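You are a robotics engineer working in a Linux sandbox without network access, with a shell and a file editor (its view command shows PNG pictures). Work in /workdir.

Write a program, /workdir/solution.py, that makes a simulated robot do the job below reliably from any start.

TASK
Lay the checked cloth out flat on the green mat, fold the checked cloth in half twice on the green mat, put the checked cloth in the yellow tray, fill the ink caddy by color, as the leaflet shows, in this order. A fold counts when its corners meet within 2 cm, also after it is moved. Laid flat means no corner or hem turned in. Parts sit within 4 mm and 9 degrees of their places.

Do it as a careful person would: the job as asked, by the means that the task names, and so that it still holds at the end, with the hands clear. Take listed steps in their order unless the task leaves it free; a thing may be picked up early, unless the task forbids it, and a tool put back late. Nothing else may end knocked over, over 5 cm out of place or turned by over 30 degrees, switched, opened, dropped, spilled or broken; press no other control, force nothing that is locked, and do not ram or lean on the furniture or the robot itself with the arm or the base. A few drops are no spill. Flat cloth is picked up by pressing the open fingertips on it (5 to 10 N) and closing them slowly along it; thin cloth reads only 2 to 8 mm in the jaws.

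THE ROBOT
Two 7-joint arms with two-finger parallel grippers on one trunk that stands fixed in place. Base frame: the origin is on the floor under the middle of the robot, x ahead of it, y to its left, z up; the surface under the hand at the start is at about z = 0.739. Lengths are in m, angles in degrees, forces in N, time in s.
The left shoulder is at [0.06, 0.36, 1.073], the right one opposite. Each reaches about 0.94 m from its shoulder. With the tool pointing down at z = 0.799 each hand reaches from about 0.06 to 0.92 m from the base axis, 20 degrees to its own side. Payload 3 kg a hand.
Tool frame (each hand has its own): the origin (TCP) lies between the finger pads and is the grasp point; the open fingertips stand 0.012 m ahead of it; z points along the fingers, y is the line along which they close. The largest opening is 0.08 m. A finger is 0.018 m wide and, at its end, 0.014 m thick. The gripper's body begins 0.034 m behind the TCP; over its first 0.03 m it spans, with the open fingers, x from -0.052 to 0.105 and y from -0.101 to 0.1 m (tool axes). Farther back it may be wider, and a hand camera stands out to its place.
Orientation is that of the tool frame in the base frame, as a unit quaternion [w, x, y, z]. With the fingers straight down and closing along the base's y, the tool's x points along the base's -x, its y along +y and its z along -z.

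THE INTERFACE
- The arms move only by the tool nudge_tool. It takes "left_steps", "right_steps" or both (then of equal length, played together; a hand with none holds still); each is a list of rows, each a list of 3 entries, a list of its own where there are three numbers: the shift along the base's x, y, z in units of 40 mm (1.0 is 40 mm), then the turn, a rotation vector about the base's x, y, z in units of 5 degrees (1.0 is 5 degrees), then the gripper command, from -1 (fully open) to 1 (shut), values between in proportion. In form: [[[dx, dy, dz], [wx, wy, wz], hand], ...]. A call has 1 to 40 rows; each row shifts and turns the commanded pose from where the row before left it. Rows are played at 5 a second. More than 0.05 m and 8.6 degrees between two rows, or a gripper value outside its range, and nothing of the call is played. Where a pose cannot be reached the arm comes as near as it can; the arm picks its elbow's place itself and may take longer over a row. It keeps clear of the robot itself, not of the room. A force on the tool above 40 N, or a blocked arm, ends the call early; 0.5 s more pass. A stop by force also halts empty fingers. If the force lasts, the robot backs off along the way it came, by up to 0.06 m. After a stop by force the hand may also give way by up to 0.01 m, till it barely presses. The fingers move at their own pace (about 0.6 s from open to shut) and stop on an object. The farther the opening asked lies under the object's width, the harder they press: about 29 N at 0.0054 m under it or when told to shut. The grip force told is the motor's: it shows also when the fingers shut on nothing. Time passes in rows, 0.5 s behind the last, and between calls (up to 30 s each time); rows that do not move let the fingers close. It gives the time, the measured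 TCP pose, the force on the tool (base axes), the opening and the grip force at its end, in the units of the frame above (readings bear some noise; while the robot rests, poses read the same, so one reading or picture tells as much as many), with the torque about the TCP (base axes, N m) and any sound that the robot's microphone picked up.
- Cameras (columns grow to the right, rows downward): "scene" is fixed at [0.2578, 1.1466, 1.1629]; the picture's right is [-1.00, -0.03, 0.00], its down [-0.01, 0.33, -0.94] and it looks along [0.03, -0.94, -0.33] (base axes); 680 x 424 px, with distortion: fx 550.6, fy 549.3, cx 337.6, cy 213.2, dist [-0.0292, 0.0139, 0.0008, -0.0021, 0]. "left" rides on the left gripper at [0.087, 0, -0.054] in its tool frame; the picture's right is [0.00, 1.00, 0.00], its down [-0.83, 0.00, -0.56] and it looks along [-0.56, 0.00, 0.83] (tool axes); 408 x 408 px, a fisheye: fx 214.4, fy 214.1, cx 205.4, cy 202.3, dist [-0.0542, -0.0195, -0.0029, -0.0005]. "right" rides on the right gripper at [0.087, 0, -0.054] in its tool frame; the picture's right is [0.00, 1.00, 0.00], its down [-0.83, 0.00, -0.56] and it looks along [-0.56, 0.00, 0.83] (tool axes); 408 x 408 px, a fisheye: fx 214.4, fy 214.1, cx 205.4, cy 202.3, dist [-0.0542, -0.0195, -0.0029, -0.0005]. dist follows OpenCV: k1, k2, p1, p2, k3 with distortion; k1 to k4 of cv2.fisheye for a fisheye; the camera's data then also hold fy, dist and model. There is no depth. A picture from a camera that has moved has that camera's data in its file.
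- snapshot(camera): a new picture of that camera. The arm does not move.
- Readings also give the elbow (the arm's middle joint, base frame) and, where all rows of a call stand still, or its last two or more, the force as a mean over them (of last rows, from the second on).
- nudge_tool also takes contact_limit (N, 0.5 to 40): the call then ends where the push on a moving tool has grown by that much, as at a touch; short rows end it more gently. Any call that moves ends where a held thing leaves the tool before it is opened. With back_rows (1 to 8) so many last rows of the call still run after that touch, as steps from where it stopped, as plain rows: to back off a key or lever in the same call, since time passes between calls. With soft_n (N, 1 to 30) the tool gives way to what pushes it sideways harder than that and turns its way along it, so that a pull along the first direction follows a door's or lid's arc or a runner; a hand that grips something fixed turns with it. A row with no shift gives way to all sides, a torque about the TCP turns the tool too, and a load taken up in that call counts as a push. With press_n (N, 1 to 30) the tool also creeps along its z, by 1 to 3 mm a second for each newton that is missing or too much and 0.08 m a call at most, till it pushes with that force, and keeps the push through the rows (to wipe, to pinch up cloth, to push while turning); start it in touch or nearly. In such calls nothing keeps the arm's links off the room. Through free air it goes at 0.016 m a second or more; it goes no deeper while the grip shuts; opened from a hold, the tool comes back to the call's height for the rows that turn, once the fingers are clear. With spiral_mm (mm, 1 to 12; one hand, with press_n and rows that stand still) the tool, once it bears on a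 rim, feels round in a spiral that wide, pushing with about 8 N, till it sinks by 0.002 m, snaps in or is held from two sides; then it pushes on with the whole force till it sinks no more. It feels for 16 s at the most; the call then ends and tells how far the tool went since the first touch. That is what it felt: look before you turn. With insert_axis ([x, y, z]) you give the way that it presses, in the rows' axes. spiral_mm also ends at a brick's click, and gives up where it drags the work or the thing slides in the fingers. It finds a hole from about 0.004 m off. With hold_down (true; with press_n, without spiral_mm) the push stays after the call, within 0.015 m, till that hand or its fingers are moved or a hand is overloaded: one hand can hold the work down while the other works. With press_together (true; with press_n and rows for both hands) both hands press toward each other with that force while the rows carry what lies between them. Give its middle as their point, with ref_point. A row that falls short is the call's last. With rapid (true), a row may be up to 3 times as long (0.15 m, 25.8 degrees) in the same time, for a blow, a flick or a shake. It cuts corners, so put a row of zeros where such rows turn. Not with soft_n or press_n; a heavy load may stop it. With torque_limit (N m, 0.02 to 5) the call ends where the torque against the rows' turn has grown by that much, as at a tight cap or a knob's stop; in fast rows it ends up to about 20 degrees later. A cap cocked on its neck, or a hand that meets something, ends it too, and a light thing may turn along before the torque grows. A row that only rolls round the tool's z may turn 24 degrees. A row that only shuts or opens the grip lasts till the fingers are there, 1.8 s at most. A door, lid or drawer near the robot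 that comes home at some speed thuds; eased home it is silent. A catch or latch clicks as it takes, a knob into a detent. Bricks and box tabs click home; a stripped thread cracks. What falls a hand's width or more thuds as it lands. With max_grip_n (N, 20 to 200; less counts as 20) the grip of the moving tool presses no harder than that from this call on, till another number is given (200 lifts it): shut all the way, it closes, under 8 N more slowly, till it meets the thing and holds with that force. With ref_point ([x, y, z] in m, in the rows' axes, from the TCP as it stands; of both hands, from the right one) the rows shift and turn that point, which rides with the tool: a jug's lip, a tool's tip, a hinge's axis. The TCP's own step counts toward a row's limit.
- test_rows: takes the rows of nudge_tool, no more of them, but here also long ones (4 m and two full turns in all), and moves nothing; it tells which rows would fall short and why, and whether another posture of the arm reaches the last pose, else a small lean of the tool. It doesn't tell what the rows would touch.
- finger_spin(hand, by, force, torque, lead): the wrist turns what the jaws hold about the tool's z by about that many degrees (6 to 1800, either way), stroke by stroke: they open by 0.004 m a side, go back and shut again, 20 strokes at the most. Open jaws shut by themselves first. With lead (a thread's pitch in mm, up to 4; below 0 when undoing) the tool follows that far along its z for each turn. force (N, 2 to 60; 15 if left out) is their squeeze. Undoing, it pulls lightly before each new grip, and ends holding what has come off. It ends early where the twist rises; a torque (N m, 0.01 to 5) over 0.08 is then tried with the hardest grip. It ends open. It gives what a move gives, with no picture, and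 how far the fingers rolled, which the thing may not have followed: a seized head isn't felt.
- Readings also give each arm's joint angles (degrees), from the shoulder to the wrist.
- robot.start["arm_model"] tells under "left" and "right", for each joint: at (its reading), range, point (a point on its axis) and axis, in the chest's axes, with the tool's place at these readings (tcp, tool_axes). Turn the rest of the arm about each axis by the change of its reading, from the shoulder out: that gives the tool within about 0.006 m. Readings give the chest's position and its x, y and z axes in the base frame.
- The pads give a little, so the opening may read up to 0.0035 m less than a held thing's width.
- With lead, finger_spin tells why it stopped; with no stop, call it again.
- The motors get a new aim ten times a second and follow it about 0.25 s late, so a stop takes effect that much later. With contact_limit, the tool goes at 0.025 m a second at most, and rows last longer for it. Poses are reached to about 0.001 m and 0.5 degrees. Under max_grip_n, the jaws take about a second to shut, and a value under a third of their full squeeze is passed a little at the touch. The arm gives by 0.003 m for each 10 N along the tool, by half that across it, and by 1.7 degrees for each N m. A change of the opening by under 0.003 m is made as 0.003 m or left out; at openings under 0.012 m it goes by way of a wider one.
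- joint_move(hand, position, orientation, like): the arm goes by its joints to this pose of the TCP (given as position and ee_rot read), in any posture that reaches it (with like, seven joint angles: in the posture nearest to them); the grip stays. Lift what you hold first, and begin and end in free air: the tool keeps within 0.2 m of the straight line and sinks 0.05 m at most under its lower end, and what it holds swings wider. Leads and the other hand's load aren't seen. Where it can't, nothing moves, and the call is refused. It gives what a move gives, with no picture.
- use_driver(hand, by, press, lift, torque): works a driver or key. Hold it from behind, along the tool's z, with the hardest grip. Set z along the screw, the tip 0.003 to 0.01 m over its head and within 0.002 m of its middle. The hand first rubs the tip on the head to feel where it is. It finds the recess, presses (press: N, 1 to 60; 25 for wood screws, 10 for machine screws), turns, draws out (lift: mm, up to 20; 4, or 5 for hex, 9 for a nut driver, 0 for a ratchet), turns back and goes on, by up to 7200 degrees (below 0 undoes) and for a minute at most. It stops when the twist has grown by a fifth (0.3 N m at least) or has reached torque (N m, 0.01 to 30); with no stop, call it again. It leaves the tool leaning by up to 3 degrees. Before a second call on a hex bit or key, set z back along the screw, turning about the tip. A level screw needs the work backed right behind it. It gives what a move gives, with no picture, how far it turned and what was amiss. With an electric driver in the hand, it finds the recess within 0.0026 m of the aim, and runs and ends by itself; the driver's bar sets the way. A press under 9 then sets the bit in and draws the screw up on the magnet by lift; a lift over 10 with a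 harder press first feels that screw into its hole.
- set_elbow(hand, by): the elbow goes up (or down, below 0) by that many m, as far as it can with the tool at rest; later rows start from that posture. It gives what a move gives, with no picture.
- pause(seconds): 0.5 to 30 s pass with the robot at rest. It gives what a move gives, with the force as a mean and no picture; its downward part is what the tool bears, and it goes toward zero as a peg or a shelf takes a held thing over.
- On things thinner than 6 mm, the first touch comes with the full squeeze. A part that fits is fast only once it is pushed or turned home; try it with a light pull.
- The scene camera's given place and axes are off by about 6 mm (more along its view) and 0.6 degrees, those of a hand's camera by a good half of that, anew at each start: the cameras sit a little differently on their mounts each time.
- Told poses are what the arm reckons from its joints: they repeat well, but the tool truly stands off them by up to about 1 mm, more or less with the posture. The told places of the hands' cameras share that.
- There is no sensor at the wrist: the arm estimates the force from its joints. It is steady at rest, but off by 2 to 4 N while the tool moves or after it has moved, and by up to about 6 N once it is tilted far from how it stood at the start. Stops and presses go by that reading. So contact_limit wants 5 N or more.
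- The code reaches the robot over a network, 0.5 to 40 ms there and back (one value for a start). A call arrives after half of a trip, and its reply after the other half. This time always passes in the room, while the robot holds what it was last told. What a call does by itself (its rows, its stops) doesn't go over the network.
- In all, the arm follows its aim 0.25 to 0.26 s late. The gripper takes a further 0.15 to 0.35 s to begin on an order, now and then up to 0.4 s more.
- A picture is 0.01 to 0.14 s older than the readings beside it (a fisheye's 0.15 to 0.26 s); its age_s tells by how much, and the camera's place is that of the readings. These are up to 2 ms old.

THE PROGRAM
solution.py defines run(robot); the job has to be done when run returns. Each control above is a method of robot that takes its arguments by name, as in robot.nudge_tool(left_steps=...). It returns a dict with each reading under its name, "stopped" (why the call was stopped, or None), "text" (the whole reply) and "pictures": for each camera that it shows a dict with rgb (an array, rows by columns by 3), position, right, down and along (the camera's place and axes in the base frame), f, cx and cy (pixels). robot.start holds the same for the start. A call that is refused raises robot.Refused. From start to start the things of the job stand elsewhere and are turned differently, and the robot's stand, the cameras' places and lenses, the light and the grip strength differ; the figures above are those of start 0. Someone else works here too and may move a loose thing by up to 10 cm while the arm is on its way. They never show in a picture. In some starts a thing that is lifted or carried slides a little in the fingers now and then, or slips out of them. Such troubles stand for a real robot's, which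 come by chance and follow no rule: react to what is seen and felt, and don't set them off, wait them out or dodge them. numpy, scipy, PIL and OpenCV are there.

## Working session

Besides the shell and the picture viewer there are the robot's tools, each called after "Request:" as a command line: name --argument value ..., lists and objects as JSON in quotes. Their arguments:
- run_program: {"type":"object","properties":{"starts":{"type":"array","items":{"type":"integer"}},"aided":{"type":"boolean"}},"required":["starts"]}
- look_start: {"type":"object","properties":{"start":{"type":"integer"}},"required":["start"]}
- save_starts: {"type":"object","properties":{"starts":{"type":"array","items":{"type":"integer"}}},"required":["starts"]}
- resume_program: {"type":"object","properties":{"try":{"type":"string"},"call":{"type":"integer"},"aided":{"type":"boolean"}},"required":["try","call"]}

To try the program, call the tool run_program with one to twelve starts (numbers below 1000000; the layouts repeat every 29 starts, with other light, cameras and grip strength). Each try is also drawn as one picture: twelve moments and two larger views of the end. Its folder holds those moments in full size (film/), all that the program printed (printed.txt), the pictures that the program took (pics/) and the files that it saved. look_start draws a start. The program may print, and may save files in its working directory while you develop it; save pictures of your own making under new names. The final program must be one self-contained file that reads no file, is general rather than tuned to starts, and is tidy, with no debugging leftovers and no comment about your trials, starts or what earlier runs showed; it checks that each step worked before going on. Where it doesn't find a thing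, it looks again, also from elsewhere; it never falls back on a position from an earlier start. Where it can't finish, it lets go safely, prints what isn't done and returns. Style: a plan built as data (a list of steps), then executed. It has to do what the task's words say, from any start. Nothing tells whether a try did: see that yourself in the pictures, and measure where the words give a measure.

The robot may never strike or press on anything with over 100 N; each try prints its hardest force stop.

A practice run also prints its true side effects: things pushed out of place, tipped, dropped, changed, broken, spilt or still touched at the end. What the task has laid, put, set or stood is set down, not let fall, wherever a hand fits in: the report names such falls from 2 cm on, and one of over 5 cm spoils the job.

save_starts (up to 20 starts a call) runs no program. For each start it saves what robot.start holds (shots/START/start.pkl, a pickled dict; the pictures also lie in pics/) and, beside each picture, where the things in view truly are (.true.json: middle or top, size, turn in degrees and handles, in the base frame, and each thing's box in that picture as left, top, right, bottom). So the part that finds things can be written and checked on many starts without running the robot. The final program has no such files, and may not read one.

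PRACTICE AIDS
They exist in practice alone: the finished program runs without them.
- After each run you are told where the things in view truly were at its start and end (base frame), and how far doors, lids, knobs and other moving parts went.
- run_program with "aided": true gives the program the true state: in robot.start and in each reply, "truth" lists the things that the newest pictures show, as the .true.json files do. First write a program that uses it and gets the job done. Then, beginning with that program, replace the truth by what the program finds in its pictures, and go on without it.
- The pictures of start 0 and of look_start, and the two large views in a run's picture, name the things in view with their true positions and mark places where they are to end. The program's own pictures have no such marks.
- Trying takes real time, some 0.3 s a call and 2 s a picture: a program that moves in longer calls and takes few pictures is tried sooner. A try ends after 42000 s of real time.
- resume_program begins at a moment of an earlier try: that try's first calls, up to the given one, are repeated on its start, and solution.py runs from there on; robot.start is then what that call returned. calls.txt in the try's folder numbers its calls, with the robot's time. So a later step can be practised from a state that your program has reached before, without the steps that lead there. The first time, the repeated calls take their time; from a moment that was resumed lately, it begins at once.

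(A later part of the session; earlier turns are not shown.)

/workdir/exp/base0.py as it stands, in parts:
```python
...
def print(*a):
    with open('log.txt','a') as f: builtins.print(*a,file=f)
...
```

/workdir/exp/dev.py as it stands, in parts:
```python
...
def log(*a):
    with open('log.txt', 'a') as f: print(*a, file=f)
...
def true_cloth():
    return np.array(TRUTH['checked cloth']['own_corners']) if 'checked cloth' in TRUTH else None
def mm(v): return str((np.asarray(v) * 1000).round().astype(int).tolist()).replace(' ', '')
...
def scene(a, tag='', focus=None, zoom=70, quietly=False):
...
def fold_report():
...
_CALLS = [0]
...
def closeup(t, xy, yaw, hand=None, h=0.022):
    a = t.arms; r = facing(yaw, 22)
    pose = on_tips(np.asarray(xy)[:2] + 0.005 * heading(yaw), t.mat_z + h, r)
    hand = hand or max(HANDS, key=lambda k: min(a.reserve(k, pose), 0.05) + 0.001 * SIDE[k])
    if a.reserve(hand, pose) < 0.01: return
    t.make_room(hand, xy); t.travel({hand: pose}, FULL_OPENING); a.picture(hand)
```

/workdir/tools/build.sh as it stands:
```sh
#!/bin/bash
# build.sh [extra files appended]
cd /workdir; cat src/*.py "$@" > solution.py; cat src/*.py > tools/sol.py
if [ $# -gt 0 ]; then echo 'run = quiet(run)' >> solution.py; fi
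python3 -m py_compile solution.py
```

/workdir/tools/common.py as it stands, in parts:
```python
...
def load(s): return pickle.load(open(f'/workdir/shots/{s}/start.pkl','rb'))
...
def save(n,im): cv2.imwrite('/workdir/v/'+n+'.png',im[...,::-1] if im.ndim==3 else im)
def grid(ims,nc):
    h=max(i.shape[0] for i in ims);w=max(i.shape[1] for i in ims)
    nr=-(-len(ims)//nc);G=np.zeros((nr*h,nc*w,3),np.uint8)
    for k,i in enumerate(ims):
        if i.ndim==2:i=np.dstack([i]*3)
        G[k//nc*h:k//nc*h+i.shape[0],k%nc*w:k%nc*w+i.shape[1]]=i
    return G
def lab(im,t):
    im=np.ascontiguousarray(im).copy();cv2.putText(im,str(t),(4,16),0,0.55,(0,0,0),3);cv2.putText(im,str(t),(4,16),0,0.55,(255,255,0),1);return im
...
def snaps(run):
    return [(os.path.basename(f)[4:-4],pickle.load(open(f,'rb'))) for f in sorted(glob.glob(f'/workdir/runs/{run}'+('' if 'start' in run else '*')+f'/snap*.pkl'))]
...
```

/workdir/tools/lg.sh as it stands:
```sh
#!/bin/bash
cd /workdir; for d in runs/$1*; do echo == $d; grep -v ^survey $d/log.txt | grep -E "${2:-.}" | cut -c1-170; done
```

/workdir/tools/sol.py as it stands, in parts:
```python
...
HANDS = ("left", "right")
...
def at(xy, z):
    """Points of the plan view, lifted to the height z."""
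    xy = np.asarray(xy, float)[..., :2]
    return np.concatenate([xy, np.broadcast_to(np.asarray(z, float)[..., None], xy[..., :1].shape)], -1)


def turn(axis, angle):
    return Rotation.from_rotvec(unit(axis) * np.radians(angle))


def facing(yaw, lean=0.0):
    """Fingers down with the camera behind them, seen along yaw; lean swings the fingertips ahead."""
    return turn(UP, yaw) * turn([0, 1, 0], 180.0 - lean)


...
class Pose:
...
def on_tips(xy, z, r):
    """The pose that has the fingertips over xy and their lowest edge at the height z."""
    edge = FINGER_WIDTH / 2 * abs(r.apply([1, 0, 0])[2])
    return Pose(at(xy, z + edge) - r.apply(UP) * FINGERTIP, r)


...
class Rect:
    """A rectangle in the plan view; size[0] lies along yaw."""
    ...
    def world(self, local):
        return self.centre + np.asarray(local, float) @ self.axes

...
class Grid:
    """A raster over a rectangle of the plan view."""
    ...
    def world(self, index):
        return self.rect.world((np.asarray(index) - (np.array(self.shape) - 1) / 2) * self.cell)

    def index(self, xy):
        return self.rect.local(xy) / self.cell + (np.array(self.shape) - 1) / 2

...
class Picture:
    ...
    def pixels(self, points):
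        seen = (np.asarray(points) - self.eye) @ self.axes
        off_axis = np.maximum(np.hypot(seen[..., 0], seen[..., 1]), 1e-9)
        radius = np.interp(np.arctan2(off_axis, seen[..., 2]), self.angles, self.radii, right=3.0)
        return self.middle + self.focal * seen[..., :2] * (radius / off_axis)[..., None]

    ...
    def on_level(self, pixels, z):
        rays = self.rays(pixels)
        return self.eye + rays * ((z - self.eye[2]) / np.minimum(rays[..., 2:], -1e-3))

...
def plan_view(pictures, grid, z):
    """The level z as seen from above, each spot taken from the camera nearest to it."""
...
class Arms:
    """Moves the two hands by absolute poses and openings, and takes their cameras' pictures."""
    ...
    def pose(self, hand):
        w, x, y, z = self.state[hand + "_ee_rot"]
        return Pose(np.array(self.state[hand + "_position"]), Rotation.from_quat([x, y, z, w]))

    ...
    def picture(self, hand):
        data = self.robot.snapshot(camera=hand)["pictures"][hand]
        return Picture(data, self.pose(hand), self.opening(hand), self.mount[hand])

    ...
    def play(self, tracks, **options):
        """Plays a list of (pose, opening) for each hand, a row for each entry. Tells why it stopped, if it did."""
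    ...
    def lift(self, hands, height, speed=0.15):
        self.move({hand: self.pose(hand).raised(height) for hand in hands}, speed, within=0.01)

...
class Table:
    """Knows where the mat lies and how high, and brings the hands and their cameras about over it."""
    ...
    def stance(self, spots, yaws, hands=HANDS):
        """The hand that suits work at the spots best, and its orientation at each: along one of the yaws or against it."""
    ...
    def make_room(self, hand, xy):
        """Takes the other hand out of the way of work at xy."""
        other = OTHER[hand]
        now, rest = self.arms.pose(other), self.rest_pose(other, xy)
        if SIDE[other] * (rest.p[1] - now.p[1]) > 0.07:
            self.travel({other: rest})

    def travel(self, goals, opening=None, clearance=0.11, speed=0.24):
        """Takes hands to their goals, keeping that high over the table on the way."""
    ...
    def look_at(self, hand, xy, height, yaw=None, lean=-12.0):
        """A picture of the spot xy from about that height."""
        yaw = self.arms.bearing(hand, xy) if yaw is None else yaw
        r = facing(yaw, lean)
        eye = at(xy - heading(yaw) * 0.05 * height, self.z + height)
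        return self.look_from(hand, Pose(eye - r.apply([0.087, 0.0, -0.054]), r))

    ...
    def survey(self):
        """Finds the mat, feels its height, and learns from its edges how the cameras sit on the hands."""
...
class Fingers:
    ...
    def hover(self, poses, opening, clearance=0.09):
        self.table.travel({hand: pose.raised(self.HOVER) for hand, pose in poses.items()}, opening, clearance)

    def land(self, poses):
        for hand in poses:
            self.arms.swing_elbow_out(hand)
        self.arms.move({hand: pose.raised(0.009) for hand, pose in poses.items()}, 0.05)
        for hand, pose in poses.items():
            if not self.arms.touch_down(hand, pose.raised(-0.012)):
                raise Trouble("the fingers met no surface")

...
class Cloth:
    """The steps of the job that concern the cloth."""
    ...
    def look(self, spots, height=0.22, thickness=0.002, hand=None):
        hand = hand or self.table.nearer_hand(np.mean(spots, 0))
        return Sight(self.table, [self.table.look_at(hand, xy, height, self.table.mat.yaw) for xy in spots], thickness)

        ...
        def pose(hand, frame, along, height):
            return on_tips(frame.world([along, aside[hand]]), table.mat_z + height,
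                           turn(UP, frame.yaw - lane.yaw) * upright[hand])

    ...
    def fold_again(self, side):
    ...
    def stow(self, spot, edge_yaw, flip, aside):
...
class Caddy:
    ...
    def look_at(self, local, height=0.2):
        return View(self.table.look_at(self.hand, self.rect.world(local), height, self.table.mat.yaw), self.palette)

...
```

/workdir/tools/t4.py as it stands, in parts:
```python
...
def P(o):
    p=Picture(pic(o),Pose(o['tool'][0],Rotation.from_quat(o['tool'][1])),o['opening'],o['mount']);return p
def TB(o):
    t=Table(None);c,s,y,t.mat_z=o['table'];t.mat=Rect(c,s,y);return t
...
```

```bash
cd /workdir && for d in runs/07[5-9]* runs/08*; do echo "$(basename $d) $(grep -h 'pat V' $d/log.txt | cut -c5-30) | $(grep -E ' pat .*HALF' $d/log.txt | head -1 | sed 's/.*HALF//;s/ top.*//') | $(grep -E ' pat .*ALL4' $d/log.txt | sed 's/.*ALL4//;s/ [0-9.]*$//' | tr '\n' '|')"; done; python3 -c "
import pickle;L=pickle.load(open('exp/layouts.pkl','rb'));print(type(L)); 
k=list(L)[0] if isinstance(L,dict) else 0
print(L[k].keys() if isinstance(L[k],dict) else L[k])"
```

```text
075_start0  |  [[11,3,-2],[-1,-4,-1]] |  20 [[1,2,2],[-1,2,10],[12,7,15]] top 20| 21 [[0,2,2],[-9,0,10],[10,8,14]] top 26|
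075_start13  |  | 
075_start17  |  [[9,5,-2],[-1,-4,-1]] |  15 [[1,4,2],[-11,-5,4],[2,-2,10]] top 19| 23 [[-1,5,2],[-22,0,6],[-1,7,8]] top 21|
075_start19  |  [[9,5,-2],[7,3,-3]] |  18 [[-6,-4,2],[-8,-3,10],[3,0,17]] top 21| 22 [[-3,-1,3],[-14,-4,14],[7,4,15]] top 27|
075_start23  |  [[8,5,-2],[0,-2,-2]] |  15 [[0,1,2],[-4,-2,7],[6,3,13]] top 21| 25 [[0,-8,2],[-13,-21,5],[4,-17,7]] top 22|
075_start24  |  [[6,7,-2],[-2,-2,-1]] |  11 [[2,1,1],[1,3,3],[8,1,8]] top 17| 21 [[1,3,1],[-7,-2,4],[11,6,6]] top 24|
075_start25  |  [[10,5,-2],[0,-5,-2]] |  15 [[0,4,2],[-4,0,8],[9,2,12]] top 19| 18 [[-1,1,2],[-7,-1,7],[10,5,11]] top 24|
075_start26  |  [[5,11,-1],[-1,-3,-1]] |  15 [[1,3,2],[-3,-2,3],[1,1,15]] top 21| 19 [[0,4,1],[-18,0,4],[-2,9,9]] top 20|
076_start17  |  | 
077_start19  |  | 
078_start0  |  [[10,2,-2],[0,-4,-2]] |  16 [[0,2,2],[-6,-2,7],[7,4,14]] top 23| 17 [[2,2,1],[-9,-5,9],[6,3,13]] top 26|
078_start1  |  [[8,5,-2],[-3,-3,-1]] | 
078_start10  |  [[-28,23,0],[3,20,0]] |  32 [[-2,-22,0],[13,-8,3],[-16,-14,13]] top 21| 49 [[-1,-49,0],[17,-40,0],[-7,-36,12]] top 32|
078_start11  |  [[-11,17,0],[3,15,0]] |  23 [[-1,-17,0],[3,-15,3],[-11,-14,15]] top 22| 25 [[-3,-23,0],[2,-14,3],[-14,-15,14]] top 27|
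078_start12  |  [[-29,19,0],[20,87,0]] |  86 [[-28,-82,0],[-3,-71,0],[-33,-62,6]] top 22| 70 [[6,-70,0],[33,-55,0],[8,-55,5]] top 32|
078_start2  |  [[9,3,-1],[-1,-2,-1]] |  13 [[1,1,1],[-4,1,5],[7,4,10]] top 17| 20 [[0,-1,1],[-10,-2,6],[8,5,12]] top 23|
078_start5  |  [[6,6,-2],[2,1,-1]] |  22 [[-1,-2,1],[5,0,5],[17,4,13]] top 29| 26 [[-3,-2,1],[-2,0,5],[16,14,11]] top 42|
078_start8  |  [[5,7,-2],[4,4,-1]] |  17 [[-4,-4,1],[3,-5,5],[8,-3,13]] top 24| 29 [[6,11,2],[10,9,5],[22,16,10]] top 40|
078_start9  |  [[5,8,-1],[4,1,-1]] |  13 [[-4,0,1],[-5,-3,5],[2,-3,12]] top 26| 16 [[-1,1,1],[-2,4,5],[7,5,13]] top 29|
079_start0 V (0.044, 8, 0) |  [[7,-1,-2],[-7,-3,-1]] | 
079_start1 V (0.044, 18, 0) |  [[7,1,-2],[-6,0,-2]] | 
079_start2 V (0.075, 8, 0) |  [[6,1,-1],[-6,0,-1]] | 
079_start5 V (0.044, 4, 0) |  [[-66,54,0],[31,52,0]] | 
079_start8 V (0.044, 8, -0.055) |  [[-68,50,0],[27,51,0]] | 
079_start9 V (0.075, 16, 0) |  [[-66,56,0],[31,50,0]] | 
080_start0 V (0.076, 0.0) |  [[10,-3,-2],[-11,-4,-1]] |  18 [[11,5,2],[-3,14,-2],[-3,-4,-2]] top 23|
080_start1 V (0.076, -0.035) |  [[3,8,-2],[9,6,-2]] |  45 [[-3,3,3],[-20,23,-1],[-22,-22,-1]] top 19|
080_start2 V (0.076, 0.03) |  [[7,1,-1],[-3,-1,0]] |  41 [[13,13,2],[25,33,0],[27,14,0]] top 21|
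080_start5 V (0.06, 0.0) |  [[8,1,-2],[-1,0,-1]] |  18 [[4,3,1],[12,13,-2],[17,-2,-2]] top 20|
080_start8 V (0.06, -0.035) |  [[8,1,-2],[-6,-5,-1]] |  63 [[29,25,-1],[-27,53,-1],[-5,-1,-1]] top 27|
080_start9 V (0.076, -0.055) |  [[9,-1,-1],[-10,-3,0]] |  56 [[24,16,1],[-13,47,-2],[8,-4,-2]] top 25|
081_start0 V A |  [[10,1,-2],[-1,-3,-2]] |  25 [[-15,16,0],[-7,9,-15],[3,11,-17]] top 29| 23 [[-16,13,1],[-14,7,-11],[1,7,-13]] top 30|
081_start1 V A |  [[8,3,-2],[-3,-3,-1]] |  20 [[-3,15,-13],[1,-3,-14],[9,0,-16]] top 28| 20 [[-3,12,-8],[-4,-9,-8],[-1,-6,-10]] top 30|
081_start10 V C |  [[10,4,-2],[3,2,-1]] |  16 [[-3,-2,1],[-7,-9,8],[8,-4,13]] top 24| 82 [[3,-8,-1],[1,-41,-4],[17,-80,-3]] top 22|
081_start11 V C |  [[9,0,-1],[-4,-3,-6]] |  24 [[5,0,7],[3,-7,11],[12,7,19]] top 22| 81 [[2,-2,-7],[5,-26,-7],[13,-79,-7]] top 25|
081_start12 V D |  [[9,4,-2],[-4,-6,-1]] | 
081_start14 V D |  [[8,2,-2],[-7,-8,-2]] | 
081_start16 V E |  [[10,3,-2],[-3,-5,-1]] |  15 [[2,12,-4],[-2,6,-9],[7,8,-11]] top 23| 45 [[-3,11,-4],[7,-9,-5],[29,-21,-6]] top 20|
081_start18 V E |  [[10,3,-2],[-2,-2,-1]] |  16 [[2,13,-5],[-1,-2,-10],[8,0,-12]] top 19| 21 [[12,7,-6],[10,-13,-11],[3,-8,-12]] top 19|
081_start2 V A |  [[8,3,-1],[-1,-2,-1]] |  22 [[7,11,-8],[6,-9,-14],[14,-6,-15]] top 22| 29 [[0,16,-4],[-6,-4,-9],[15,-7,-11]] top 30|
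081_start5 V B |  [[9,2,-2],[-3,-4,-1]] |  28 [[-2,13,-11],[4,-12,-15],[13,-10,-17]] top 24| 56 [[-10,-43,0],[12,-43,9],[18,-52,10]] top 28|
081_start8 V B |  [[9,3,-2],[-1,-3,-1]] |  22 [[-11,16,-5],[0,6,-11],[8,10,-13]] top 25| 55 [[-6,-20,0],[-1,-50,0],[11,-54,1]] top 24|
081_start9 V C |  [[11,2,-1],[-2,-5,-1]] |  14 [[2,4,1],[-5,-3,8],[8,1,12]] top 23| 41 [[2,-2,0],[-13,-39,0],[13,-31,0]] top 25|
<class 'dict'>
dict_keys(['checked cloth', 'green mat', 'yellow tray', 'pink ink cube', 'pink dauber', 'pink ink refill', 'yellow ink cube', 'yellow dauber', 'yellow ink refill', 'blue ink cube', 'blue dauber', 'blue ink refill', 'ink caddy leaflet', 'oak ink caddy', 'folded blue baby t-shirt'])
```

```bash
cd /workdir && cat exp/smooth_method.txt; cat exp/e40.py; tools/lg.sh 076; tools/lg.sh 077; python3 -c "
import pickle;L=pickle.load(open('exp/layouts.pkl','rb'))
print(sorted((round(L[k]['green mat'].get('top',L[k]['green mat'].get('centre'))[0],3),k) for k in L if k<29))"
```

```text
    def smooth(self, start, end, floor, hands=HANDS):
        """Smooths the cloth from start to end, in strokes of one finger while the other holds it down."""
        ahead, length = unit(end - start), np.linalg.norm(end - start) - FINGER_THICKNESS
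        strokes = int(np.ceil(length / FULL_OPENING))
        stride = length / strokes
        spots = [start + ahead * (FINGER_THICKNESS / 2 + stride * k) for k in range(strokes)]
        hand, rs = self.table.stance([xy + ahead * stride / 4 for xy in spots], [angle_of(ahead) + 90], hands)
        self.table.make_room(hand, min(start, end, key=lambda xy: SIDE[hand] * xy[1]))
        for xy, r in zip(spots, rs):
            pose = {hand: on_tips(xy, floor, r)}
            self.hover(pose, 0.002, 0.09 if xy is spots[0] else 0.0)
            self.land(pose)
            self.arms.play({hand: [(self.arms.pose(hand).shifted(at(ahead, 0) * opening / 2), opening)
                                   for opening in np.linspace(0.01, stride, 9)]}, press_n=PRESS, insert_axis=[0, 0, -1])
            self.arms.lift([hand], self.HOVER)

PRESS=8
watch(Fingers,'smooth')
def run(robot):
    a=Arms(robot);t=Table(a);t.survey();c=Cloth(t);f=c.fingers
    scene(a,'before',quietly=True);log(fold_report())
    tr=TRUTH['yellow tray'];tray=Rect(np.array((tr.get('centre') or tr['top'])[:2]),np.full(2,.195),tr['yaw']).seen_along(t.mat.yaw)
    p=c.look([tray.centre],0.17,0.008,'left').rect.seen_along(tray.yaw)
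    fl=t.z+TRAY_FLOOR+0.004
    h=p.size/2-0.012
    for s,e in (((-1,1),(1,1)),((1,1),(1,-1)),((-1,-1),(1,-1))):
        f.smooth(p.world(h*s),p.world(h*e),fl,['left'])
    c.look([tray.centre],0.17,0.008,'left')
== runs/076_start17
ALL4 23 [[-1,5,2],[-22,0,6],[-1,7,8]]
   sight [2] at [131,373] size [136,141] yaw -9.6 area 0.22 gaps [3,3,2,3]
288 c17 #3 smooth ALL4 30 [[-1,5,2],[-21,-1,6],[7,9,8]] top 19 0.27
306 c30 #4 smooth ALL4 24 [[-1,3,2],[-21,-9,6],[0,-7,14]] top 21 0.27
324 c43 #5 smooth ALL4 24 [[2,3,1],[-9,-6,5],[13,0,10]] top 22 0.28
   sight [6] at [136,369] size [143,139] yaw -7.7 area 0.22 gaps [3,6,9,4]
== runs/077_start19
ALL4 22 [[-3,-1,3],[-14,-4,14],[7,4,15]]
   sight [2] at [148,365] size [147,142] yaw 3.8 area 0.23 gaps [3,6,5,2]
294 c17 #3 smooth ALL4 31 [[-2,-2,3],[-7,-4,15],[21,8,13]] top 26 0.27
312 c30 #4 smooth ALL4 31 [[-8,-14,2],[-10,-15,24],[16,-12,22]] top 30 0.27
330 c43 #5 smooth ALL4 45 [[-1,-12,2],[10,-14,15],[25,2,36]] top 40 0.28
   sight [6] at [162,355] size [167,144] yaw 3.3 area 0.27 gaps [10,17,7,3]
[(0.433, 0), (0.449, 5), (0.472, 20), (0.485, 19), (0.49, 18), (0.493, 1), (0.494, 8), (0.503, 10), (0.503, 27), (0.51, 6), (0.54, 12), (0.544, 25), (0.545, 26), (0.549, 17), (0.558, 14), (0.561, 11), (0.578, 24), (0.583, 9), (0.602, 13), (0.61, 4), (0.638, 22), (0.641, 16), (0.653, 2), (0.659, 23), (0.681, 28), (0.688, 15), (0.689, 3), (0.689, 21), (0.715, 7)]
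```

```bash
cd /workdir && cat > exp/devc.py <<'EOF'
ASIDE=0.01;HEM=0.056;GRIP=0.086;PRESS=8
def rep(a,tag):
    scene(a,tag,quietly=True);log('%.0f'%a.state['clock'],'c%d'%_CALLS[0],'#%d'%_N[0],tag,fold_report(),'top %.0f'%(1000*(TRUTH['checked cloth']['top_z']-a.tab.mat_z)))
def d_press(t,f,xy,yaw,force,rows=10,opening=0.0,floor=None,to=None,hands=HANDS):
    a=t.arms; floor=t.mat_z if floor is None else floor
    hand,rs=t.stance([xy]+([to] if to is not None else []),[yaw],hands); r=rs[0]
    t.make_room(hand,xy)
    p={hand:on_tips(xy,floor,r)}
    f.hover(p,opening);f.land(p)
    s=a.pose(hand); d=at(to-xy,0) if to is not None else np.zeros(3)
    a.play({hand:[(Pose(s.p+d*k,r),opening) for k in np.r_[0,np.linspace(0,1,rows)]]},press_n=force,insert_axis=[0,0,-1])
    rep(a,'  down')
    a.lift([hand],0.04)
EOF
cat > exp/e42.py <<'EOF'
def run(robot):
    a=Arms(robot);t=Table(a);t.survey();c=Cloth(t);f=c.fingers;mat=t.mat
    rep(a,'start')
    p=c.look(mat.world(c.HOME + [[0.0, -0.12], [0.0, 0.12]]), 0.22, 0.004).rect
    h=p.size/2
    closeup(t,p.world([-h[0]+0.02,h[1]+0.02]),p.yaw-90,'left')
    d_press(t,f,p.world([-h[0]+0.008,h[1]-0.008]),p.yaw,25);rep(a,'press end')
    d_press(t,f,p.world([-h[0]+0.02,h[1]-0.008]),p.yaw,25,30);rep(a,'press 20 long')
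    closeup(t,p.world([-h[0]+0.02,h[1]+0.02]),p.yaw-90,'left')
    d_press(t,f,p.world([-h[0]+0.008,h[1]-0.008]),p.yaw,4,10,to=p.world([-h[0]+0.06,h[1]-0.008]));rep(a,'stroke fwd')
    closeup(t,p.world([-h[0]+0.02,h[1]+0.02]),p.yaw-90,'left')
    p=c.look(mat.world(c.HOME + [[0.0, -0.12], [0.0, 0.12]]), 0.22, 0.004).rect
    d_press(t,f,p.world([h[0]-0.04,h[1]-0.012]),p.yaw,4,6,to=p.world([h[0]-0.025,h[1]-0.012]));rep(a,'pull corner')
    closeup(t,p.world([-h[0]+0.02,h[1]+0.02]),p.yaw-90,'left')
    closeup(t,p.world([-h[0]+0.02,-h[1]-0.02]),p.yaw+90,'right')
EOF
tools/build.sh exp/dev.py exp/devc.py exp/e42.py
```

```text
(no output)
```

Request:
resume_program --try "075_start17" --call 101 --aided true

```text
start 17: the program ran to its end; ended at 261 s after 68 calls; force stops 1, the hardest at 50 N; side effects: none; picture: runs/082_start17/film.png
truly, at the start (base frame, m): checked cloth middle [0.431, 0.513, 0.731], its own corners [[0.336, 0.67, 0.669], [0.327, 0.375, 0.664], [0.568, 0.362, 0.741], [0.575, 0.66, 0.738]], 85% lying open; green mat top [0.549, 0.167, 0.739], turned -89.0 degrees; yellow tray top [0.678, 0.545, 0.741], turned -98.0 degrees; pink ink cube middle [0.389, -0.11, 0.748], turned -92.0 degrees; pink dauber middle [0.464, -0.246, 0.763], turned -101.0 degrees; pink ink refill middle [0.484, -0.053, 0.767], turned 138.0 degrees; yellow ink cube middle [0.397, -0.203, 0.748], turned -113.0 degrees; yellow dauber middle [0.534, -0.082, 0.763], turned 20.0 degrees; yellow ink refill middle [0.521, -0.184, 0.767], turned -3.0 degrees; blue ink cube middle [0.463, -0.174, 0.748], turned 164.0 degrees; blue dauber middle [0.446, -0.112, 0.763], turned 83.0 degrees; blue ink refill middle [0.518, -0.238, 0.767], turned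 103.0 degrees; oak ink caddy middle [0.65, -0.157, 0.748], turned -89.0 degrees; yellow tray middle [0.678, 0.545, 0.751], turned -98.0 degrees; ink caddy leaflet middle [0.881, -0.029, 0.87], turned -95.0 degrees
truly, at the end (base frame, m): checked cloth middle [0.552, 0.195, 0.741], its own corners [[0.663, 0.327, 0.74], [0.586, 0.035, 0.74], [0.588, 0.039, 0.741], [0.653, 0.325, 0.742]], 52% lying open; green mat top [0.549, 0.167, 0.739], turned -89.0 degrees; yellow tray top [0.678, 0.545, 0.741], turned -98.0 degrees; pink ink cube middle [0.389, -0.11, 0.748], turned -92.0 degrees; pink ink refill middle [0.484, -0.053, 0.767], turned 138.0 degrees; yellow ink cube middle [0.397, -0.203, 0.748], turned -113.0 degrees; yellow dauber middle [0.534, -0.082, 0.763], turned 20.0 degrees; yellow ink refill middle [0.521, -0.184, 0.767], turned -3.0 degrees; blue dauber middle [0.446, -0.112, 0.763], turned 83.0 degrees; oak ink caddy middle [0.65, -0.157, 0.748], turned -89.0 degrees; yellow tray middle [0.678, 0.545, 0.751], turned -98.0 degrees; folded blue baby t-shirt middle [0.538, 0.761, 0.766]; folded blue baby t-shirt middle [0.533, 0.755, 0.747]; ink caddy leaflet middle [0.881, -0.029, 0.87], turned -95.0 degrees
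```

```bash
cd /workdir && tools/lg.sh 082; ls runs/082_start17 | grep closeup; cat tools/sn.py
```

```text
== runs/082_start17
165 c1 #1 start HALF [[9,5,-2],[-1,-4,-1]] top 9
   sight [2, 3] at [-29,32] size [150,295] yaw 0.1 area 0.49 gaps [2,6,1,3]
189 c17 #5   down HALF [[9,5,-2],[-1,-4,-1]] top 9
190 c19 #6 press end HALF [[9,5,-2],[-1,-4,-1]] top 9
   !! 200.8 _w.run.d_press stopped in row 24 (left hand): the force on the tool passed its limit at 50 N (the readings are from after the
201 c26 #7   down HALF [[9,5,-2],[-1,-5,-1]] top 9
202 c28 #8 press 20 long HALF [[9,5,-2],[-1,-5,-1]] top 9
221 c40 #10   down HALF [[9,3,-2],[-3,-4,-1]] top 13
222 c42 #11 stroke fwd HALF [[9,3,-2],[-3,-4,-1]] top 11
   sight [13, 14] at [-7,27] size [150,296] yaw -11.4 area 0.50 gaps [1,7,2,3]
243 c57 #15   down HALF [[10,3,-2],[-2,-4,-1]] top 11
244 c59 #16 pull corner HALF [[10,2,-2],[-2,-4,-1]] top 11
snap004_l_closeup.pkl
snap009_l_closeup.pkl
snap012_l_closeup.pkl
snap017_l_closeup.pkl
snap018_r_closeup.pkl
import sys
from common import *
# usage: sn.py [-s size] [-c cols] run[,n,n-m..] ...
args=sys.argv[1:];size=300;cols=4
while args[0].startswith('-'):
    if args[0]=='-s': size=int(args[1])
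    if args[0]=='-c': cols=int(args[1])
    args=args[2:]
ims=[]
for run in args:
  run,*sel=run.split(',')
  S=set()
  for s in sel:
    a,*b=s.split('-');S|=set(range(int(a),int(b[0] if b else a)+1))
  for n,o in snaps(run):
    if S and int(n.split('_')[0]) not in S: continue
    im=pic(o)['rgb']
    if im.shape[1]>500:
        c=o.get('focus')
        if c is None: im=im[80:340,130:390]
        else:
            u,v=project(pic(o),c).astype(int);r=o.get('zoom',110);u=np.clip(u,r,680-r);v=np.clip(v,r,424-r);im=im[v-r:v+r,u-r:u+r]
    else: im=im[::-1,::-1]
    ims.append(lab(cv2.resize(im,(size,size),interpolation=cv2.INTER_AREA if im.shape[0]>size else cv2.INTER_CUBIC),n[:size//10]))
save('a',grid(ims,cols))
```

```bash
cd /workdir/tools && python3 sn.py -s 500 -c 3 082,4,17,18
```

```text
(no output)
```

View /workdir/v/a.png

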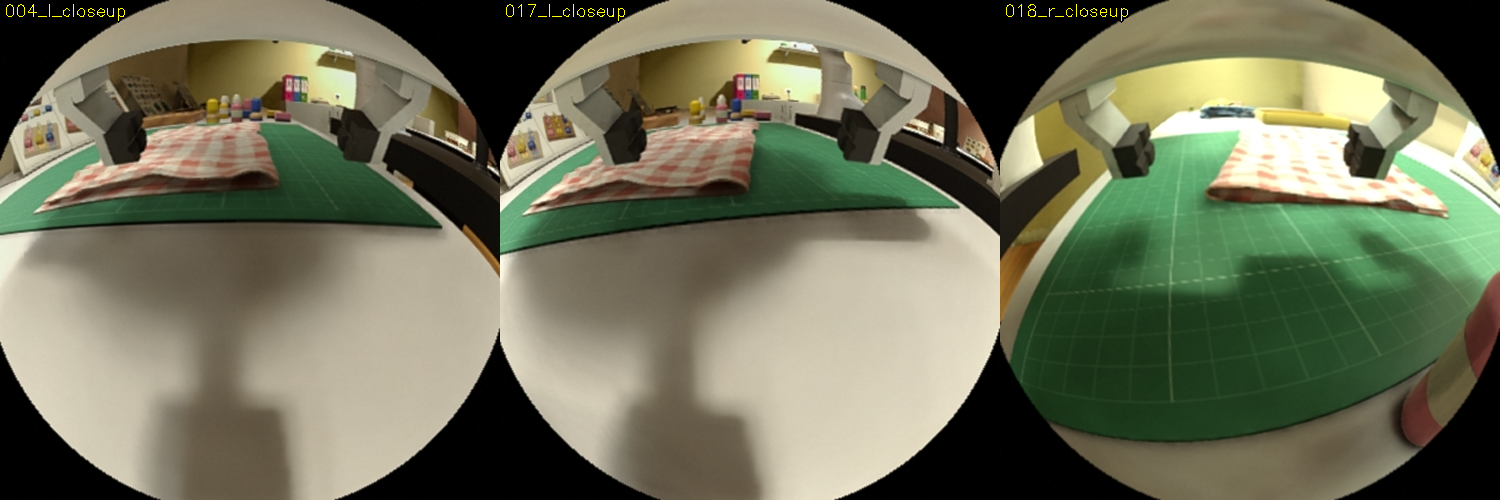

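```bash
cd /workdir && (echo "class _S:"; cat exp/smooth_method.txt; echo "Fingers.smooth=_S.smooth") >> exp/devc.py && cat > exp/e42.py <<'EOF'
def run(robot):
    a=Arms(robot);t=Table(a);t.survey();c=Cloth(t);f=c.fingers;mat=t.mat
    p=c.look(mat.world(c.HOME + [[0.0, -0.12], [0.0, 0.12]]), 0.22, 0.004).rect
    h=p.size/2
    y=h[1]-0.008
    for s,e in ((0.0,0.09),(0.06,0.15),(0.0,0.09),(0.06,0.15)):
        f.smooth(p.world([-h[0]+s,y]),p.world([-h[0]+e,y]),t.mat_z,['left']);rep(a,'smooth')
    closeup(t,p.world([0,h[1]+0.0]),p.yaw-90,'left')
    spot=c.fold_again(1)
    c.stow(spot,90,0,-0.015)
EOF
tools/build.sh exp/dev.py exp/devc.py exp/e42.py
```

```text
(no output)
```

Request:
resume_program --try "075_start17" --call 101 --aided true

```text
start 17: the program ran to its end; ended at 328 s after 105 calls; force stops 3, the hardest at 58 N; side effects: none; picture: runs/083_start17/film.png
truly, at the start (base frame, m): checked cloth middle [0.431, 0.513, 0.731], its own corners [[0.336, 0.67, 0.669], [0.327, 0.375, 0.664], [0.568, 0.362, 0.741], [0.575, 0.66, 0.738]], 85% lying open; green mat top [0.549, 0.167, 0.739], turned -89.0 degrees; yellow tray top [0.678, 0.545, 0.741], turned -98.0 degrees; pink ink cube middle [0.389, -0.11, 0.748], turned -92.0 degrees; pink dauber middle [0.464, -0.246, 0.763], turned -101.0 degrees; pink ink refill middle [0.484, -0.053, 0.767], turned 138.0 degrees; yellow ink cube middle [0.397, -0.203, 0.748], turned -113.0 degrees; yellow dauber middle [0.534, -0.082, 0.763], turned 20.0 degrees; yellow ink refill middle [0.521, -0.184, 0.767], turned -3.0 degrees; blue ink cube middle [0.463, -0.174, 0.748], turned 164.0 degrees; blue dauber middle [0.446, -0.112, 0.763], turned 83.0 degrees; blue ink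 refill middle [0.518, -0.238, 0.767], turned 103.0 degrees; oak ink caddy middle [0.65, -0.157, 0.748], turned -89.0 degrees; yellow tray middle [0.678, 0.545, 0.751], turned -98.0 degrees; ink caddy leaflet middle [0.881, -0.029, 0.87], turned -95.0 degrees
truly, at the end (base frame, m): checked cloth middle [0.684, 0.552, 0.748], its own corners [[0.761, 0.478, 0.753], [0.744, 0.487, 0.742], [0.752, 0.486, 0.744], [0.749, 0.473, 0.746]], 25% lying open; green mat top [0.549, 0.167, 0.739], turned -89.0 degrees; yellow tray top [0.678, 0.545, 0.741], turned -98.0 degrees; pink ink cube middle [0.389, -0.11, 0.748], turned -92.0 degrees; pink dauber middle [0.464, -0.246, 0.763], turned -101.0 degrees; pink ink refill middle [0.484, -0.053, 0.767], turned 138.0 degrees; yellow ink cube middle [0.397, -0.203, 0.748], turned -113.0 degrees; yellow dauber middle [0.534, -0.082, 0.763], turned 20.0 degrees; yellow ink refill middle [0.521, -0.184, 0.767], turned -3.0 degrees; blue ink cube middle [0.463, -0.174, 0.748], turned 164.0 degrees; blue dauber middle [0.446, -0.112, 0.763], turned 83.0 degrees; blue ink refill middle [0.518, -0.238, 0.767], turned 103.0 degrees; yellow tray middle [0.678, 0.545, 0.751], turned -98.0 degrees; folded blue baby t-shirt middle [0.538, 0.761, 0.766]; folded blue baby t-shirt middle [0.533, 0.755, 0.747]; oak ink caddy middle [0.65, -0.157, 0.748], turned -89.0 degrees
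```

```bash
cd /workdir && tools/lg.sh 083; ls runs/083_start17 | grep closeup
```

```text
== runs/083_start17
   sight [1, 2] at [-29,31] size [149,294] yaw -0.1 area 0.49 gaps [1,6,1,3]
183 c13 #3 smooth HALF [[10,2,-2],[-2,-4,-1]] top 12
192 c21 #4 smooth HALF [[10,0,-2],[-4,-3,-1]] top 13
   !! 198.7 land.touch_down.glide stopped in row 5 (left hand): the force on the tool passed its limit at 40 N (the readings are from after the 
   !! 199.7 _w.run.smooth stopped in row 3 (left hand): the force on the tool passed its limit at 58 N (the readings are from after the 
201 c29 #5 smooth HALF [[10,0,-2],[-4,-3,-1]] top 13
   !! 208.6 _w.run.smooth stopped in row 5 (left hand): the force on the tool passed its limit at 53 N (the readings are from after the 
210 c37 #6 smooth HALF [[10,0,-2],[-4,-3,-1]] top 13
   sight [8, 9] at [33,30] size [150,296] yaw -32.8 area 0.49 gaps [0,7,2,3]
236 c54 #10 pinch 3.0 HALF [[9,18,-23],[-3,-3,-1]] top 45 0.48
   sight [11] at [48,15] size [159,313] yaw -44.9 area 0.53 gaps [33,48,13,22]
   follow [7,3] 0.6
247 c60 #12 unroll_hem ALL4 20 [[4,3,1],[-4,5,4],[6,6,18]] top 24 0.27
266 c66 #13 pat ALL4 14 [[3,2,1],[-5,3,4],[4,2,13]] top 17 0.28
   sight [16] at [-12,-43] size [149,148] yaw -34.1 area 0.25 gaps [3,6,2,1]
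289 c80 #17 pinch 5.0 ALL4 17 [[3,3,1],[-4,3,5],[8,4,14]] top 38 0.21
307 c92 #20 let_go ALL4 22 [[9,1,2],[3,-16,5],[12,-8,16]] top 37 0.24
   sight [21] at [140,380] size [143,129] yaw -7.5 area 0.20 gaps [3,0,1,1]
324 c101 #22 pat ALL4 22 [[8,0,2],[7,-13,4],[18,-7,11]] top 26 0.25
   sight [23] at [139,384] size [136,132] yaw -5.1 area 0.20 gaps [5,2,1,3]
snap007_l_closeup.pkl
```

```bash
cd /workdir/tools && cat t4.py common.py | head -60; cat > z1.py <<'EOF'
import sys
from common import *
from t4 import *
import sol
# z1.py run,n ... : plan view around cloth with true corners
ims=[];size=float(sys.argv[1]);cell=size/480
for a in sys.argv[2:]:
    run,*sel=a.split(',')
    for n,o in snaps(run):
        if n.split('_')[0].lstrip('0') not in sel: continue
        p=P(o);t=TB(o)
        tr=[x for x in o.get('truth') or [] if x['name']=='checked cloth']
        g=sol.Grid(sol.Rect(p.eye[:2],np.array([size,size]),t.mat.yaw),cell)
        rgb,_=sol.plan_view([p],g,t.mat_z+0.003);im=np.ascontiguousarray(rgb.astype(np.uint8))
        if tr:
            for k,c in enumerate(tr[0]['own_corners']):
                i=g.index(p.on_level(p.pixels(np.array([c])),t.mat_z+0.003)[0]);cv2.circle(im,(int(i[1]),int(i[0])),2,[(0,0,255),(255,0,255),(0,255,255),(0,0,0)][k],-1)
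        ims.append(lab(np.ascontiguousarray(im[::-1,::-1]),run+' '+n[:20]))
save('a',grid(ims,3))
EOF
python3 z1.py 0.22 082,2,3 083,9
```

```text
from common import *
from sol import *
def P(o):
    p=Picture(pic(o),Pose(o['tool'][0],Rotation.from_quat(o['tool'][1])),o['opening'],o['mount']);return p
def TB(o):
    t=Table(None);c,s,y,t.mat_z=o['table'];t.mat=Rect(c,s,y);return t
if __name__=='__main__':
  ims=[]
  for n,o in [x for x in snaps('023') if x[0][:3]=='011']+[x for x in snaps('036') if x[0][:3]=='012']:
    p=P(o);t=TB(o)
    g=Grid(Rect(t.mat.world([0.03,0.36]),np.array([0.56,0.62]),t.mat.yaw),0.003)
    rgb,seen=plan_view([p],g,t.z)
    rgb=without_cast(rgb,seen&(t.mat.inset(g.xy)<0)&(t.mat.local(g.xy)[...,0]>-0.19))
    r=redness(rgb);y=yellowness(rgb)
    v=np.dstack([np.where(r>0.3,255,np.where(r>0.1,130,0)),np.where(y>0.2,255,np.where(y>0.1,130,0)),(greenness(rgb)>0.12)*255]).astype(np.uint8)*seen[...,None]
    ims+=[np.clip(rgb,0,255).astype(np.uint8)[::-1,::-1],v[::-1,::-1]]
  save('a',grid(ims,6))
import pickle,json,numpy as np,cv2
def load(s): return pickle.load(open(f'/workdir/shots/{s}/start.pkl','rb'))
def truth(s):
    out={}
    for c in ('scene','left','right'):
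        for t in json.load(open(f'/workdir/shots/{s}/pics/000_{c}.true.json'))['things']:
            out.setdefault(t['name'],{}).update({k:v for k,v in t.items() if k!='box'})
    return out
def save(n,im): cv2.imwrite('/workdir/v/'+n+'.png',im[...,::-1] if im.ndim==3 else im)
def grid(ims,nc):
    h=max(i.shape[0] for i in ims);w=max(i.shape[1] for i in ims)
    nr=-(-len(ims)//nc);G=np.zeros((nr*h,nc*w,3),np.uint8)
    for k,i in enumerate(ims):
        if i.ndim==2:i=np.dstack([i]*3)
        G[k//nc*h:k//nc*h+i.shape[0],k%nc*w:k%nc*w+i.shape[1]]=i
    return G
def lab(im,t):
    im=np.ascontiguousarray(im).copy();cv2.putText(im,str(t),(4,16),0,0.55,(0,0,0),3);cv2.putText(im,str(t),(4,16),0,0.55,(255,255,0),1);return im
import glob,os
def snaps(run):
    return [(os.path.basename(f)[4:-4],pickle.load(open(f,'rb'))) for f in sorted(glob.glob(f'/workdir/runs/{run}'+('' if 'start' in run else '*')+f'/snap*.pkl'))]
def pic(o): return list(o['pictures'].values())[0]
def project(p,P):
    d=np.asarray(P,float)-p['position'];x=d@np.array(p['right']);y=d@np.array(p['down']);z=d@np.array(p['along'])
    k=p['dist']
    if p['model']=='fisheye':
        r=np.hypot(x,y)+1e-12;t=np.arctan2(r,z);td=t*(1+k[0]*t**2+k[1]*t**4+k[2]*t**6+k[3]*t**8);td=np.where(t>1.35,9,td)
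        u=x/r*td;v=y/r*td
    else:
        z=np.maximum(z,1e-3);a=x/z;b=y/z;r2=a*a+b*b;f=1+k[0]*r2+k[1]*r2**2
        u=a*f+2*k[2]*a*b+k[3]*(r2+2*a*a);v=b*f+k[2]*(r2+2*b*b)+2*k[3]*a*b
    return np.stack([p['cx']+p['f']*u,p['cy']+p['fy']*v],-1)
def plane(p,c,ex,ey,w,h,res):
    a=(np.arange(int(w/res))*res-w/2);b=(np.arange(int(h/res))*res-h/2)
    P=np.array(c)+a[None,:,None]*np.array(ex)+b[:,None,None]*np.array(ey)
    uv=project(p,P).astype(np.float32)
    return cv2.remap(p['rgb'],uv[...,0],uv[...,1],cv2.INTER_CUBIC)
def top(p,c,w,h,res): return plane(p,c,[0,-1,0],[-1,0,0],w,h,res)
```

View /workdir/v/a.png

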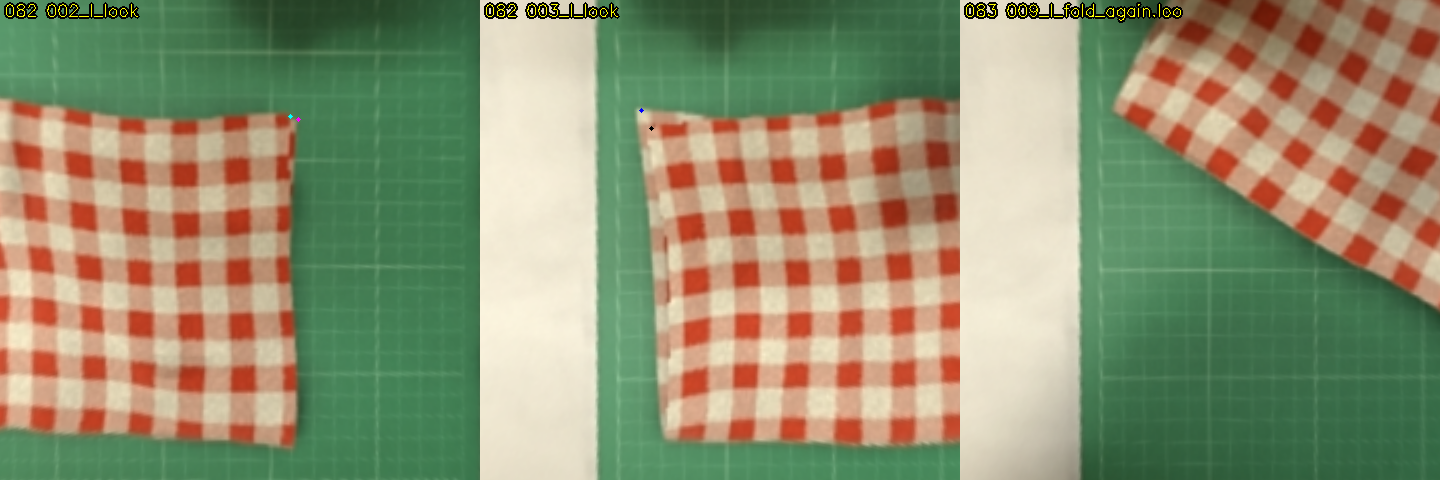

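```bash
cd /workdir/tools && cat > z2.py <<'EOF'
from t4 import *
ims=[]
seen=set()
for d in sorted(glob.glob('/workdir/runs/0[678]*'))[::-1]:
    s=int(d.split('start')[1])
    if s%29 in seen: continue
    fs=sorted(glob.glob(d+'/snap*look_at_mat*.pkl'))
    if not fs: continue
    seen.add(s%29)
    o=pickle.load(open(fs[-2],'rb'));p=P(o);t=TB(o)
    g=Grid(Rect(t.mat.world([-0.23,0.0]),np.array([0.16,0.5]),t.mat.yaw),0.0015)
    rgb,_=plan_view([p],g,t.z)
    ims.append(lab(np.ascontiguousarray(rgb.astype(np.uint8)[::-1,::-1]),'%d x%.3f z%.3f yaw%.0f'%(s,t.mat.centre[0]-0.185,t.z,t.mat.yaw)))
save('a',grid(ims,4))
EOF
python3 z2.py
```

```text
(no output)
```

View /workdir/v/a.png

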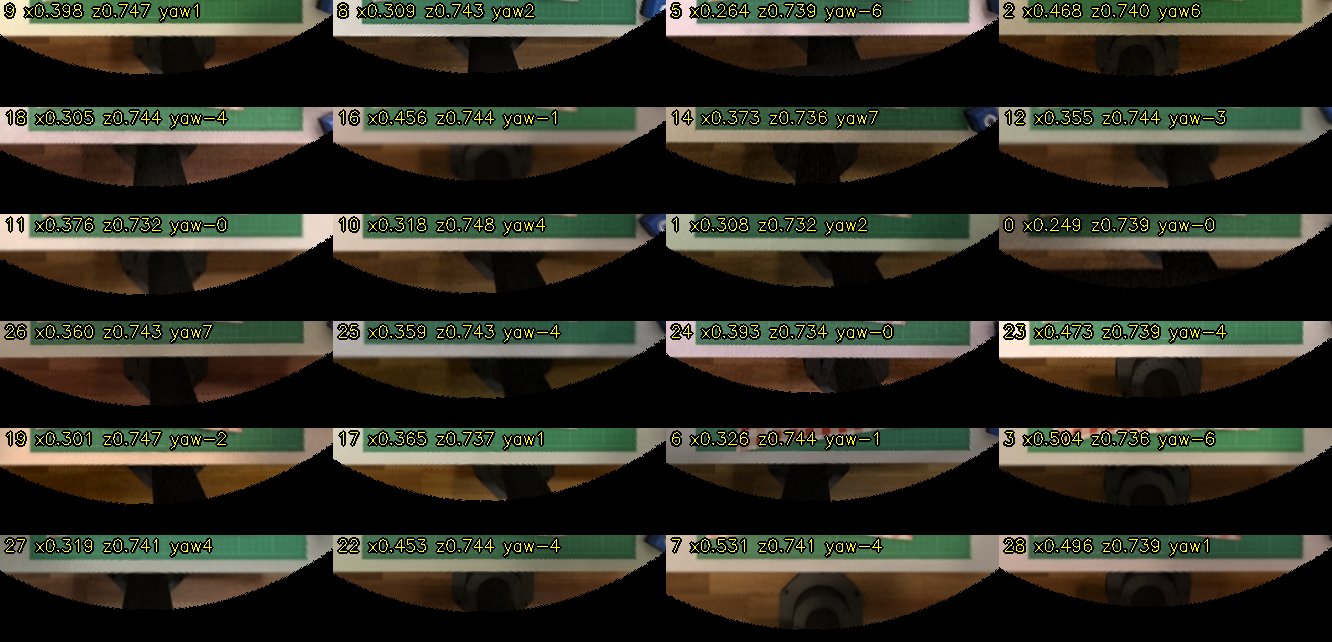

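```bash
cd /workdir && cat > exp/e43.py <<'EOF'
def test(a,hand,goal):
    s=a.pose(hand)
    o=a.robot.test_rows(**{hand+'_steps':[[((goal.p-s.p)/0.04).tolist(),((goal.r*s.r.inv()).as_rotvec(degrees=True)/5).tolist(),-1]]})
    return o['text'][:200].replace('\n',' ')
def run(robot):
    a=Arms(robot);t=Table(a);t.survey();c=Cloth(t);f=c.fingers;mat=t.mat
    hand='right'
    for x in (0.15,0.3):
        t.look_at(hand,np.array([x,0.05]),0.15,90)
    for roll in (15,20,30,45):
        r=turn([0,1,0],-roll)*facing(90)
        t.travel({hand:Pose(np.array([0.25,0.1,0.85]),r)},0.08)
        a.picture(hand)
        for z in (0.76,0.75,0.74,0.72):
            log(roll,z,test(a,hand,Pose(np.array([0.25,0.1,z]),r)))
    scene(a,'x',np.array([0.22,0.1,0.78]),60,True)
EOF
tools/build.sh exp/dev.py exp/devc.py exp/e43.py
```

```text
(no output)
```

Request:
resume_program --try "075_start0" --call 87 --aided true

```text
start 0: the program ran to its end; ended at 166 s after 34 calls; force stops 0; side effects: none; picture: runs/084_start0/film.png
truly, at the start (base frame, m): checked cloth middle [0.328, 0.424, 0.734], its own corners [[0.221, 0.569, 0.667], [0.217, 0.268, 0.691], [0.48, 0.283, 0.742], [0.459, 0.585, 0.74]], 89% lying open; green mat top [0.433, 0.11, 0.741], turned -91.0 degrees; yellow tray top [0.581, 0.479, 0.743], turned -79.0 degrees; pink ink cube middle [0.265, -0.217, 0.75], turned -97.0 degrees; pink dauber middle [0.362, -0.264, 0.765], turned -29.0 degrees; pink ink refill middle [0.402, -0.15, 0.769], turned -87.0 degrees; yellow ink cube middle [0.3, -0.275, 0.75], turned 171.0 degrees; yellow dauber middle [0.316, -0.115, 0.765], turned -15.0 degrees; yellow ink refill middle [0.414, -0.245, 0.769], turned -78.0 degrees; blue ink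 cube middle [0.259, -0.155, 0.75], turned 32.0 degrees; blue dauber middle [0.318, -0.182, 0.765], turned -92.0 degrees; blue ink refill middle [0.356, -0.317, 0.769], turned -41.0 degrees; ink caddy leaflet middle [0.772, -0.036, 0.872], turned -104.0 degrees; oak ink caddy middle [0.526, -0.216, 0.75], turned -91.0 degrees; yellow tray middle [0.581, 0.479, 0.753], turned -79.0 degrees
truly, at the end (base frame, m): checked cloth middle [0.457, 0.141, 0.744], its own corners [[0.537, 0.295, 0.742], [0.527, -0.008, 0.742], [0.528, -0.004, 0.743], [0.526, 0.292, 0.744]], 52% lying open; green mat top [0.433, 0.11, 0.741], turned -91.0 degrees; yellow tray top [0.581, 0.479, 0.743], turned -79.0 degrees; pink ink cube middle [0.265, -0.217, 0.75], turned -97.0 degrees; pink dauber middle [0.362, -0.264, 0.765], turned -29.0 degrees; pink ink refill middle [0.402, -0.15, 0.769], turned -87.0 degrees; yellow ink cube middle [0.3, -0.275, 0.75], turned 171.0 degrees; yellow dauber middle [0.316, -0.115, 0.765], turned -15.0 degrees; yellow ink refill middle [0.414, -0.245, 0.769], turned -78.0 degrees; blue ink cube middle [0.259, -0.155, 0.75], turned 32.0 degrees; blue dauber middle [0.318, -0.182, 0.765], turned -92.0 degrees; blue ink refill middle [0.356, -0.317, 0.769], turned -41.0 degrees; folded blue baby t-shirt middle [0.438, 0.704, 0.768]; folded blue baby t-shirt middle [0.432, 0.698, 0.749]; yellow tray middle [0.581, 0.479, 0.753], turned -79.0 degrees; oak ink caddy middle [0.526, -0.216, 0.75], turned -91.0 degrees
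```

```bash
cd /workdir && tools/lg.sh 084; cd tools; python3 sn.py -s 420 -c 4 084,1,2,4,7
```

```text
== runs/084_start0
15 0.76 every row is in reach
15 0.75 every row is in reach
15 0.74 every row is in reach
15 0.72 right hand would fall short: row 1 (row 1: the arm would meet the robot's body; short by 0.016 m and 0.0 degrees; no clear posture reaches the last pose from here
20 0.76 every row is in reach
20 0.75 every row is in reach
20 0.74 right hand would fall short: row 1 (row 1: the arm would meet the robot's body; short by 0.005 m and 0.0 degrees; no clear posture reaches the last pose from here
20 0.72 right hand would fall short: row 1 (row 1: the arm would meet the robot's body; short by 0.024 m and 0.0 degrees; no clear posture reaches the last pose from here
30 0.76 every row is in reach
30 0.75 right hand would fall short: row 1 (row 1: the arm would meet the robot's body; short by 0.011 m and 0.0 degrees; no clear posture reaches the last pose from here
30 0.74 right hand would fall short: row 1 (row 1: the arm would meet the robot's body; short by 0.021 m and 0.0 degrees; no clear posture reaches the last pose from here
30 0.72 right hand would fall short: row 1 (row 1: the arm would meet the robot's body; short by 0.042 m and 0.0 degrees; no clear posture reaches the last pose from here
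45 0.76 right hand would fall short: row 1 (row 1: the arm would meet the robot's body; short by 0.027 m and 0.0 degrees; no clear posture reaches the last pose from here
45 0.75 right hand would fall short: row 1 (row 1: the arm would meet the robot's body; short by 0.036 m and 0.0 degrees; no clear posture reaches the last pose from here
45 0.74 right hand would fall short: row 1 (row 1: the arm would meet the robot's body; short by 0.046 m and 0.0 degrees; no clear posture reaches the last pose from here
45 0.72 right hand would fall short: row 1 (row 1: the arm would meet the robot's body; short by 0.067 m and 0.0 degrees; no clear posture reaches the last pose from here
```

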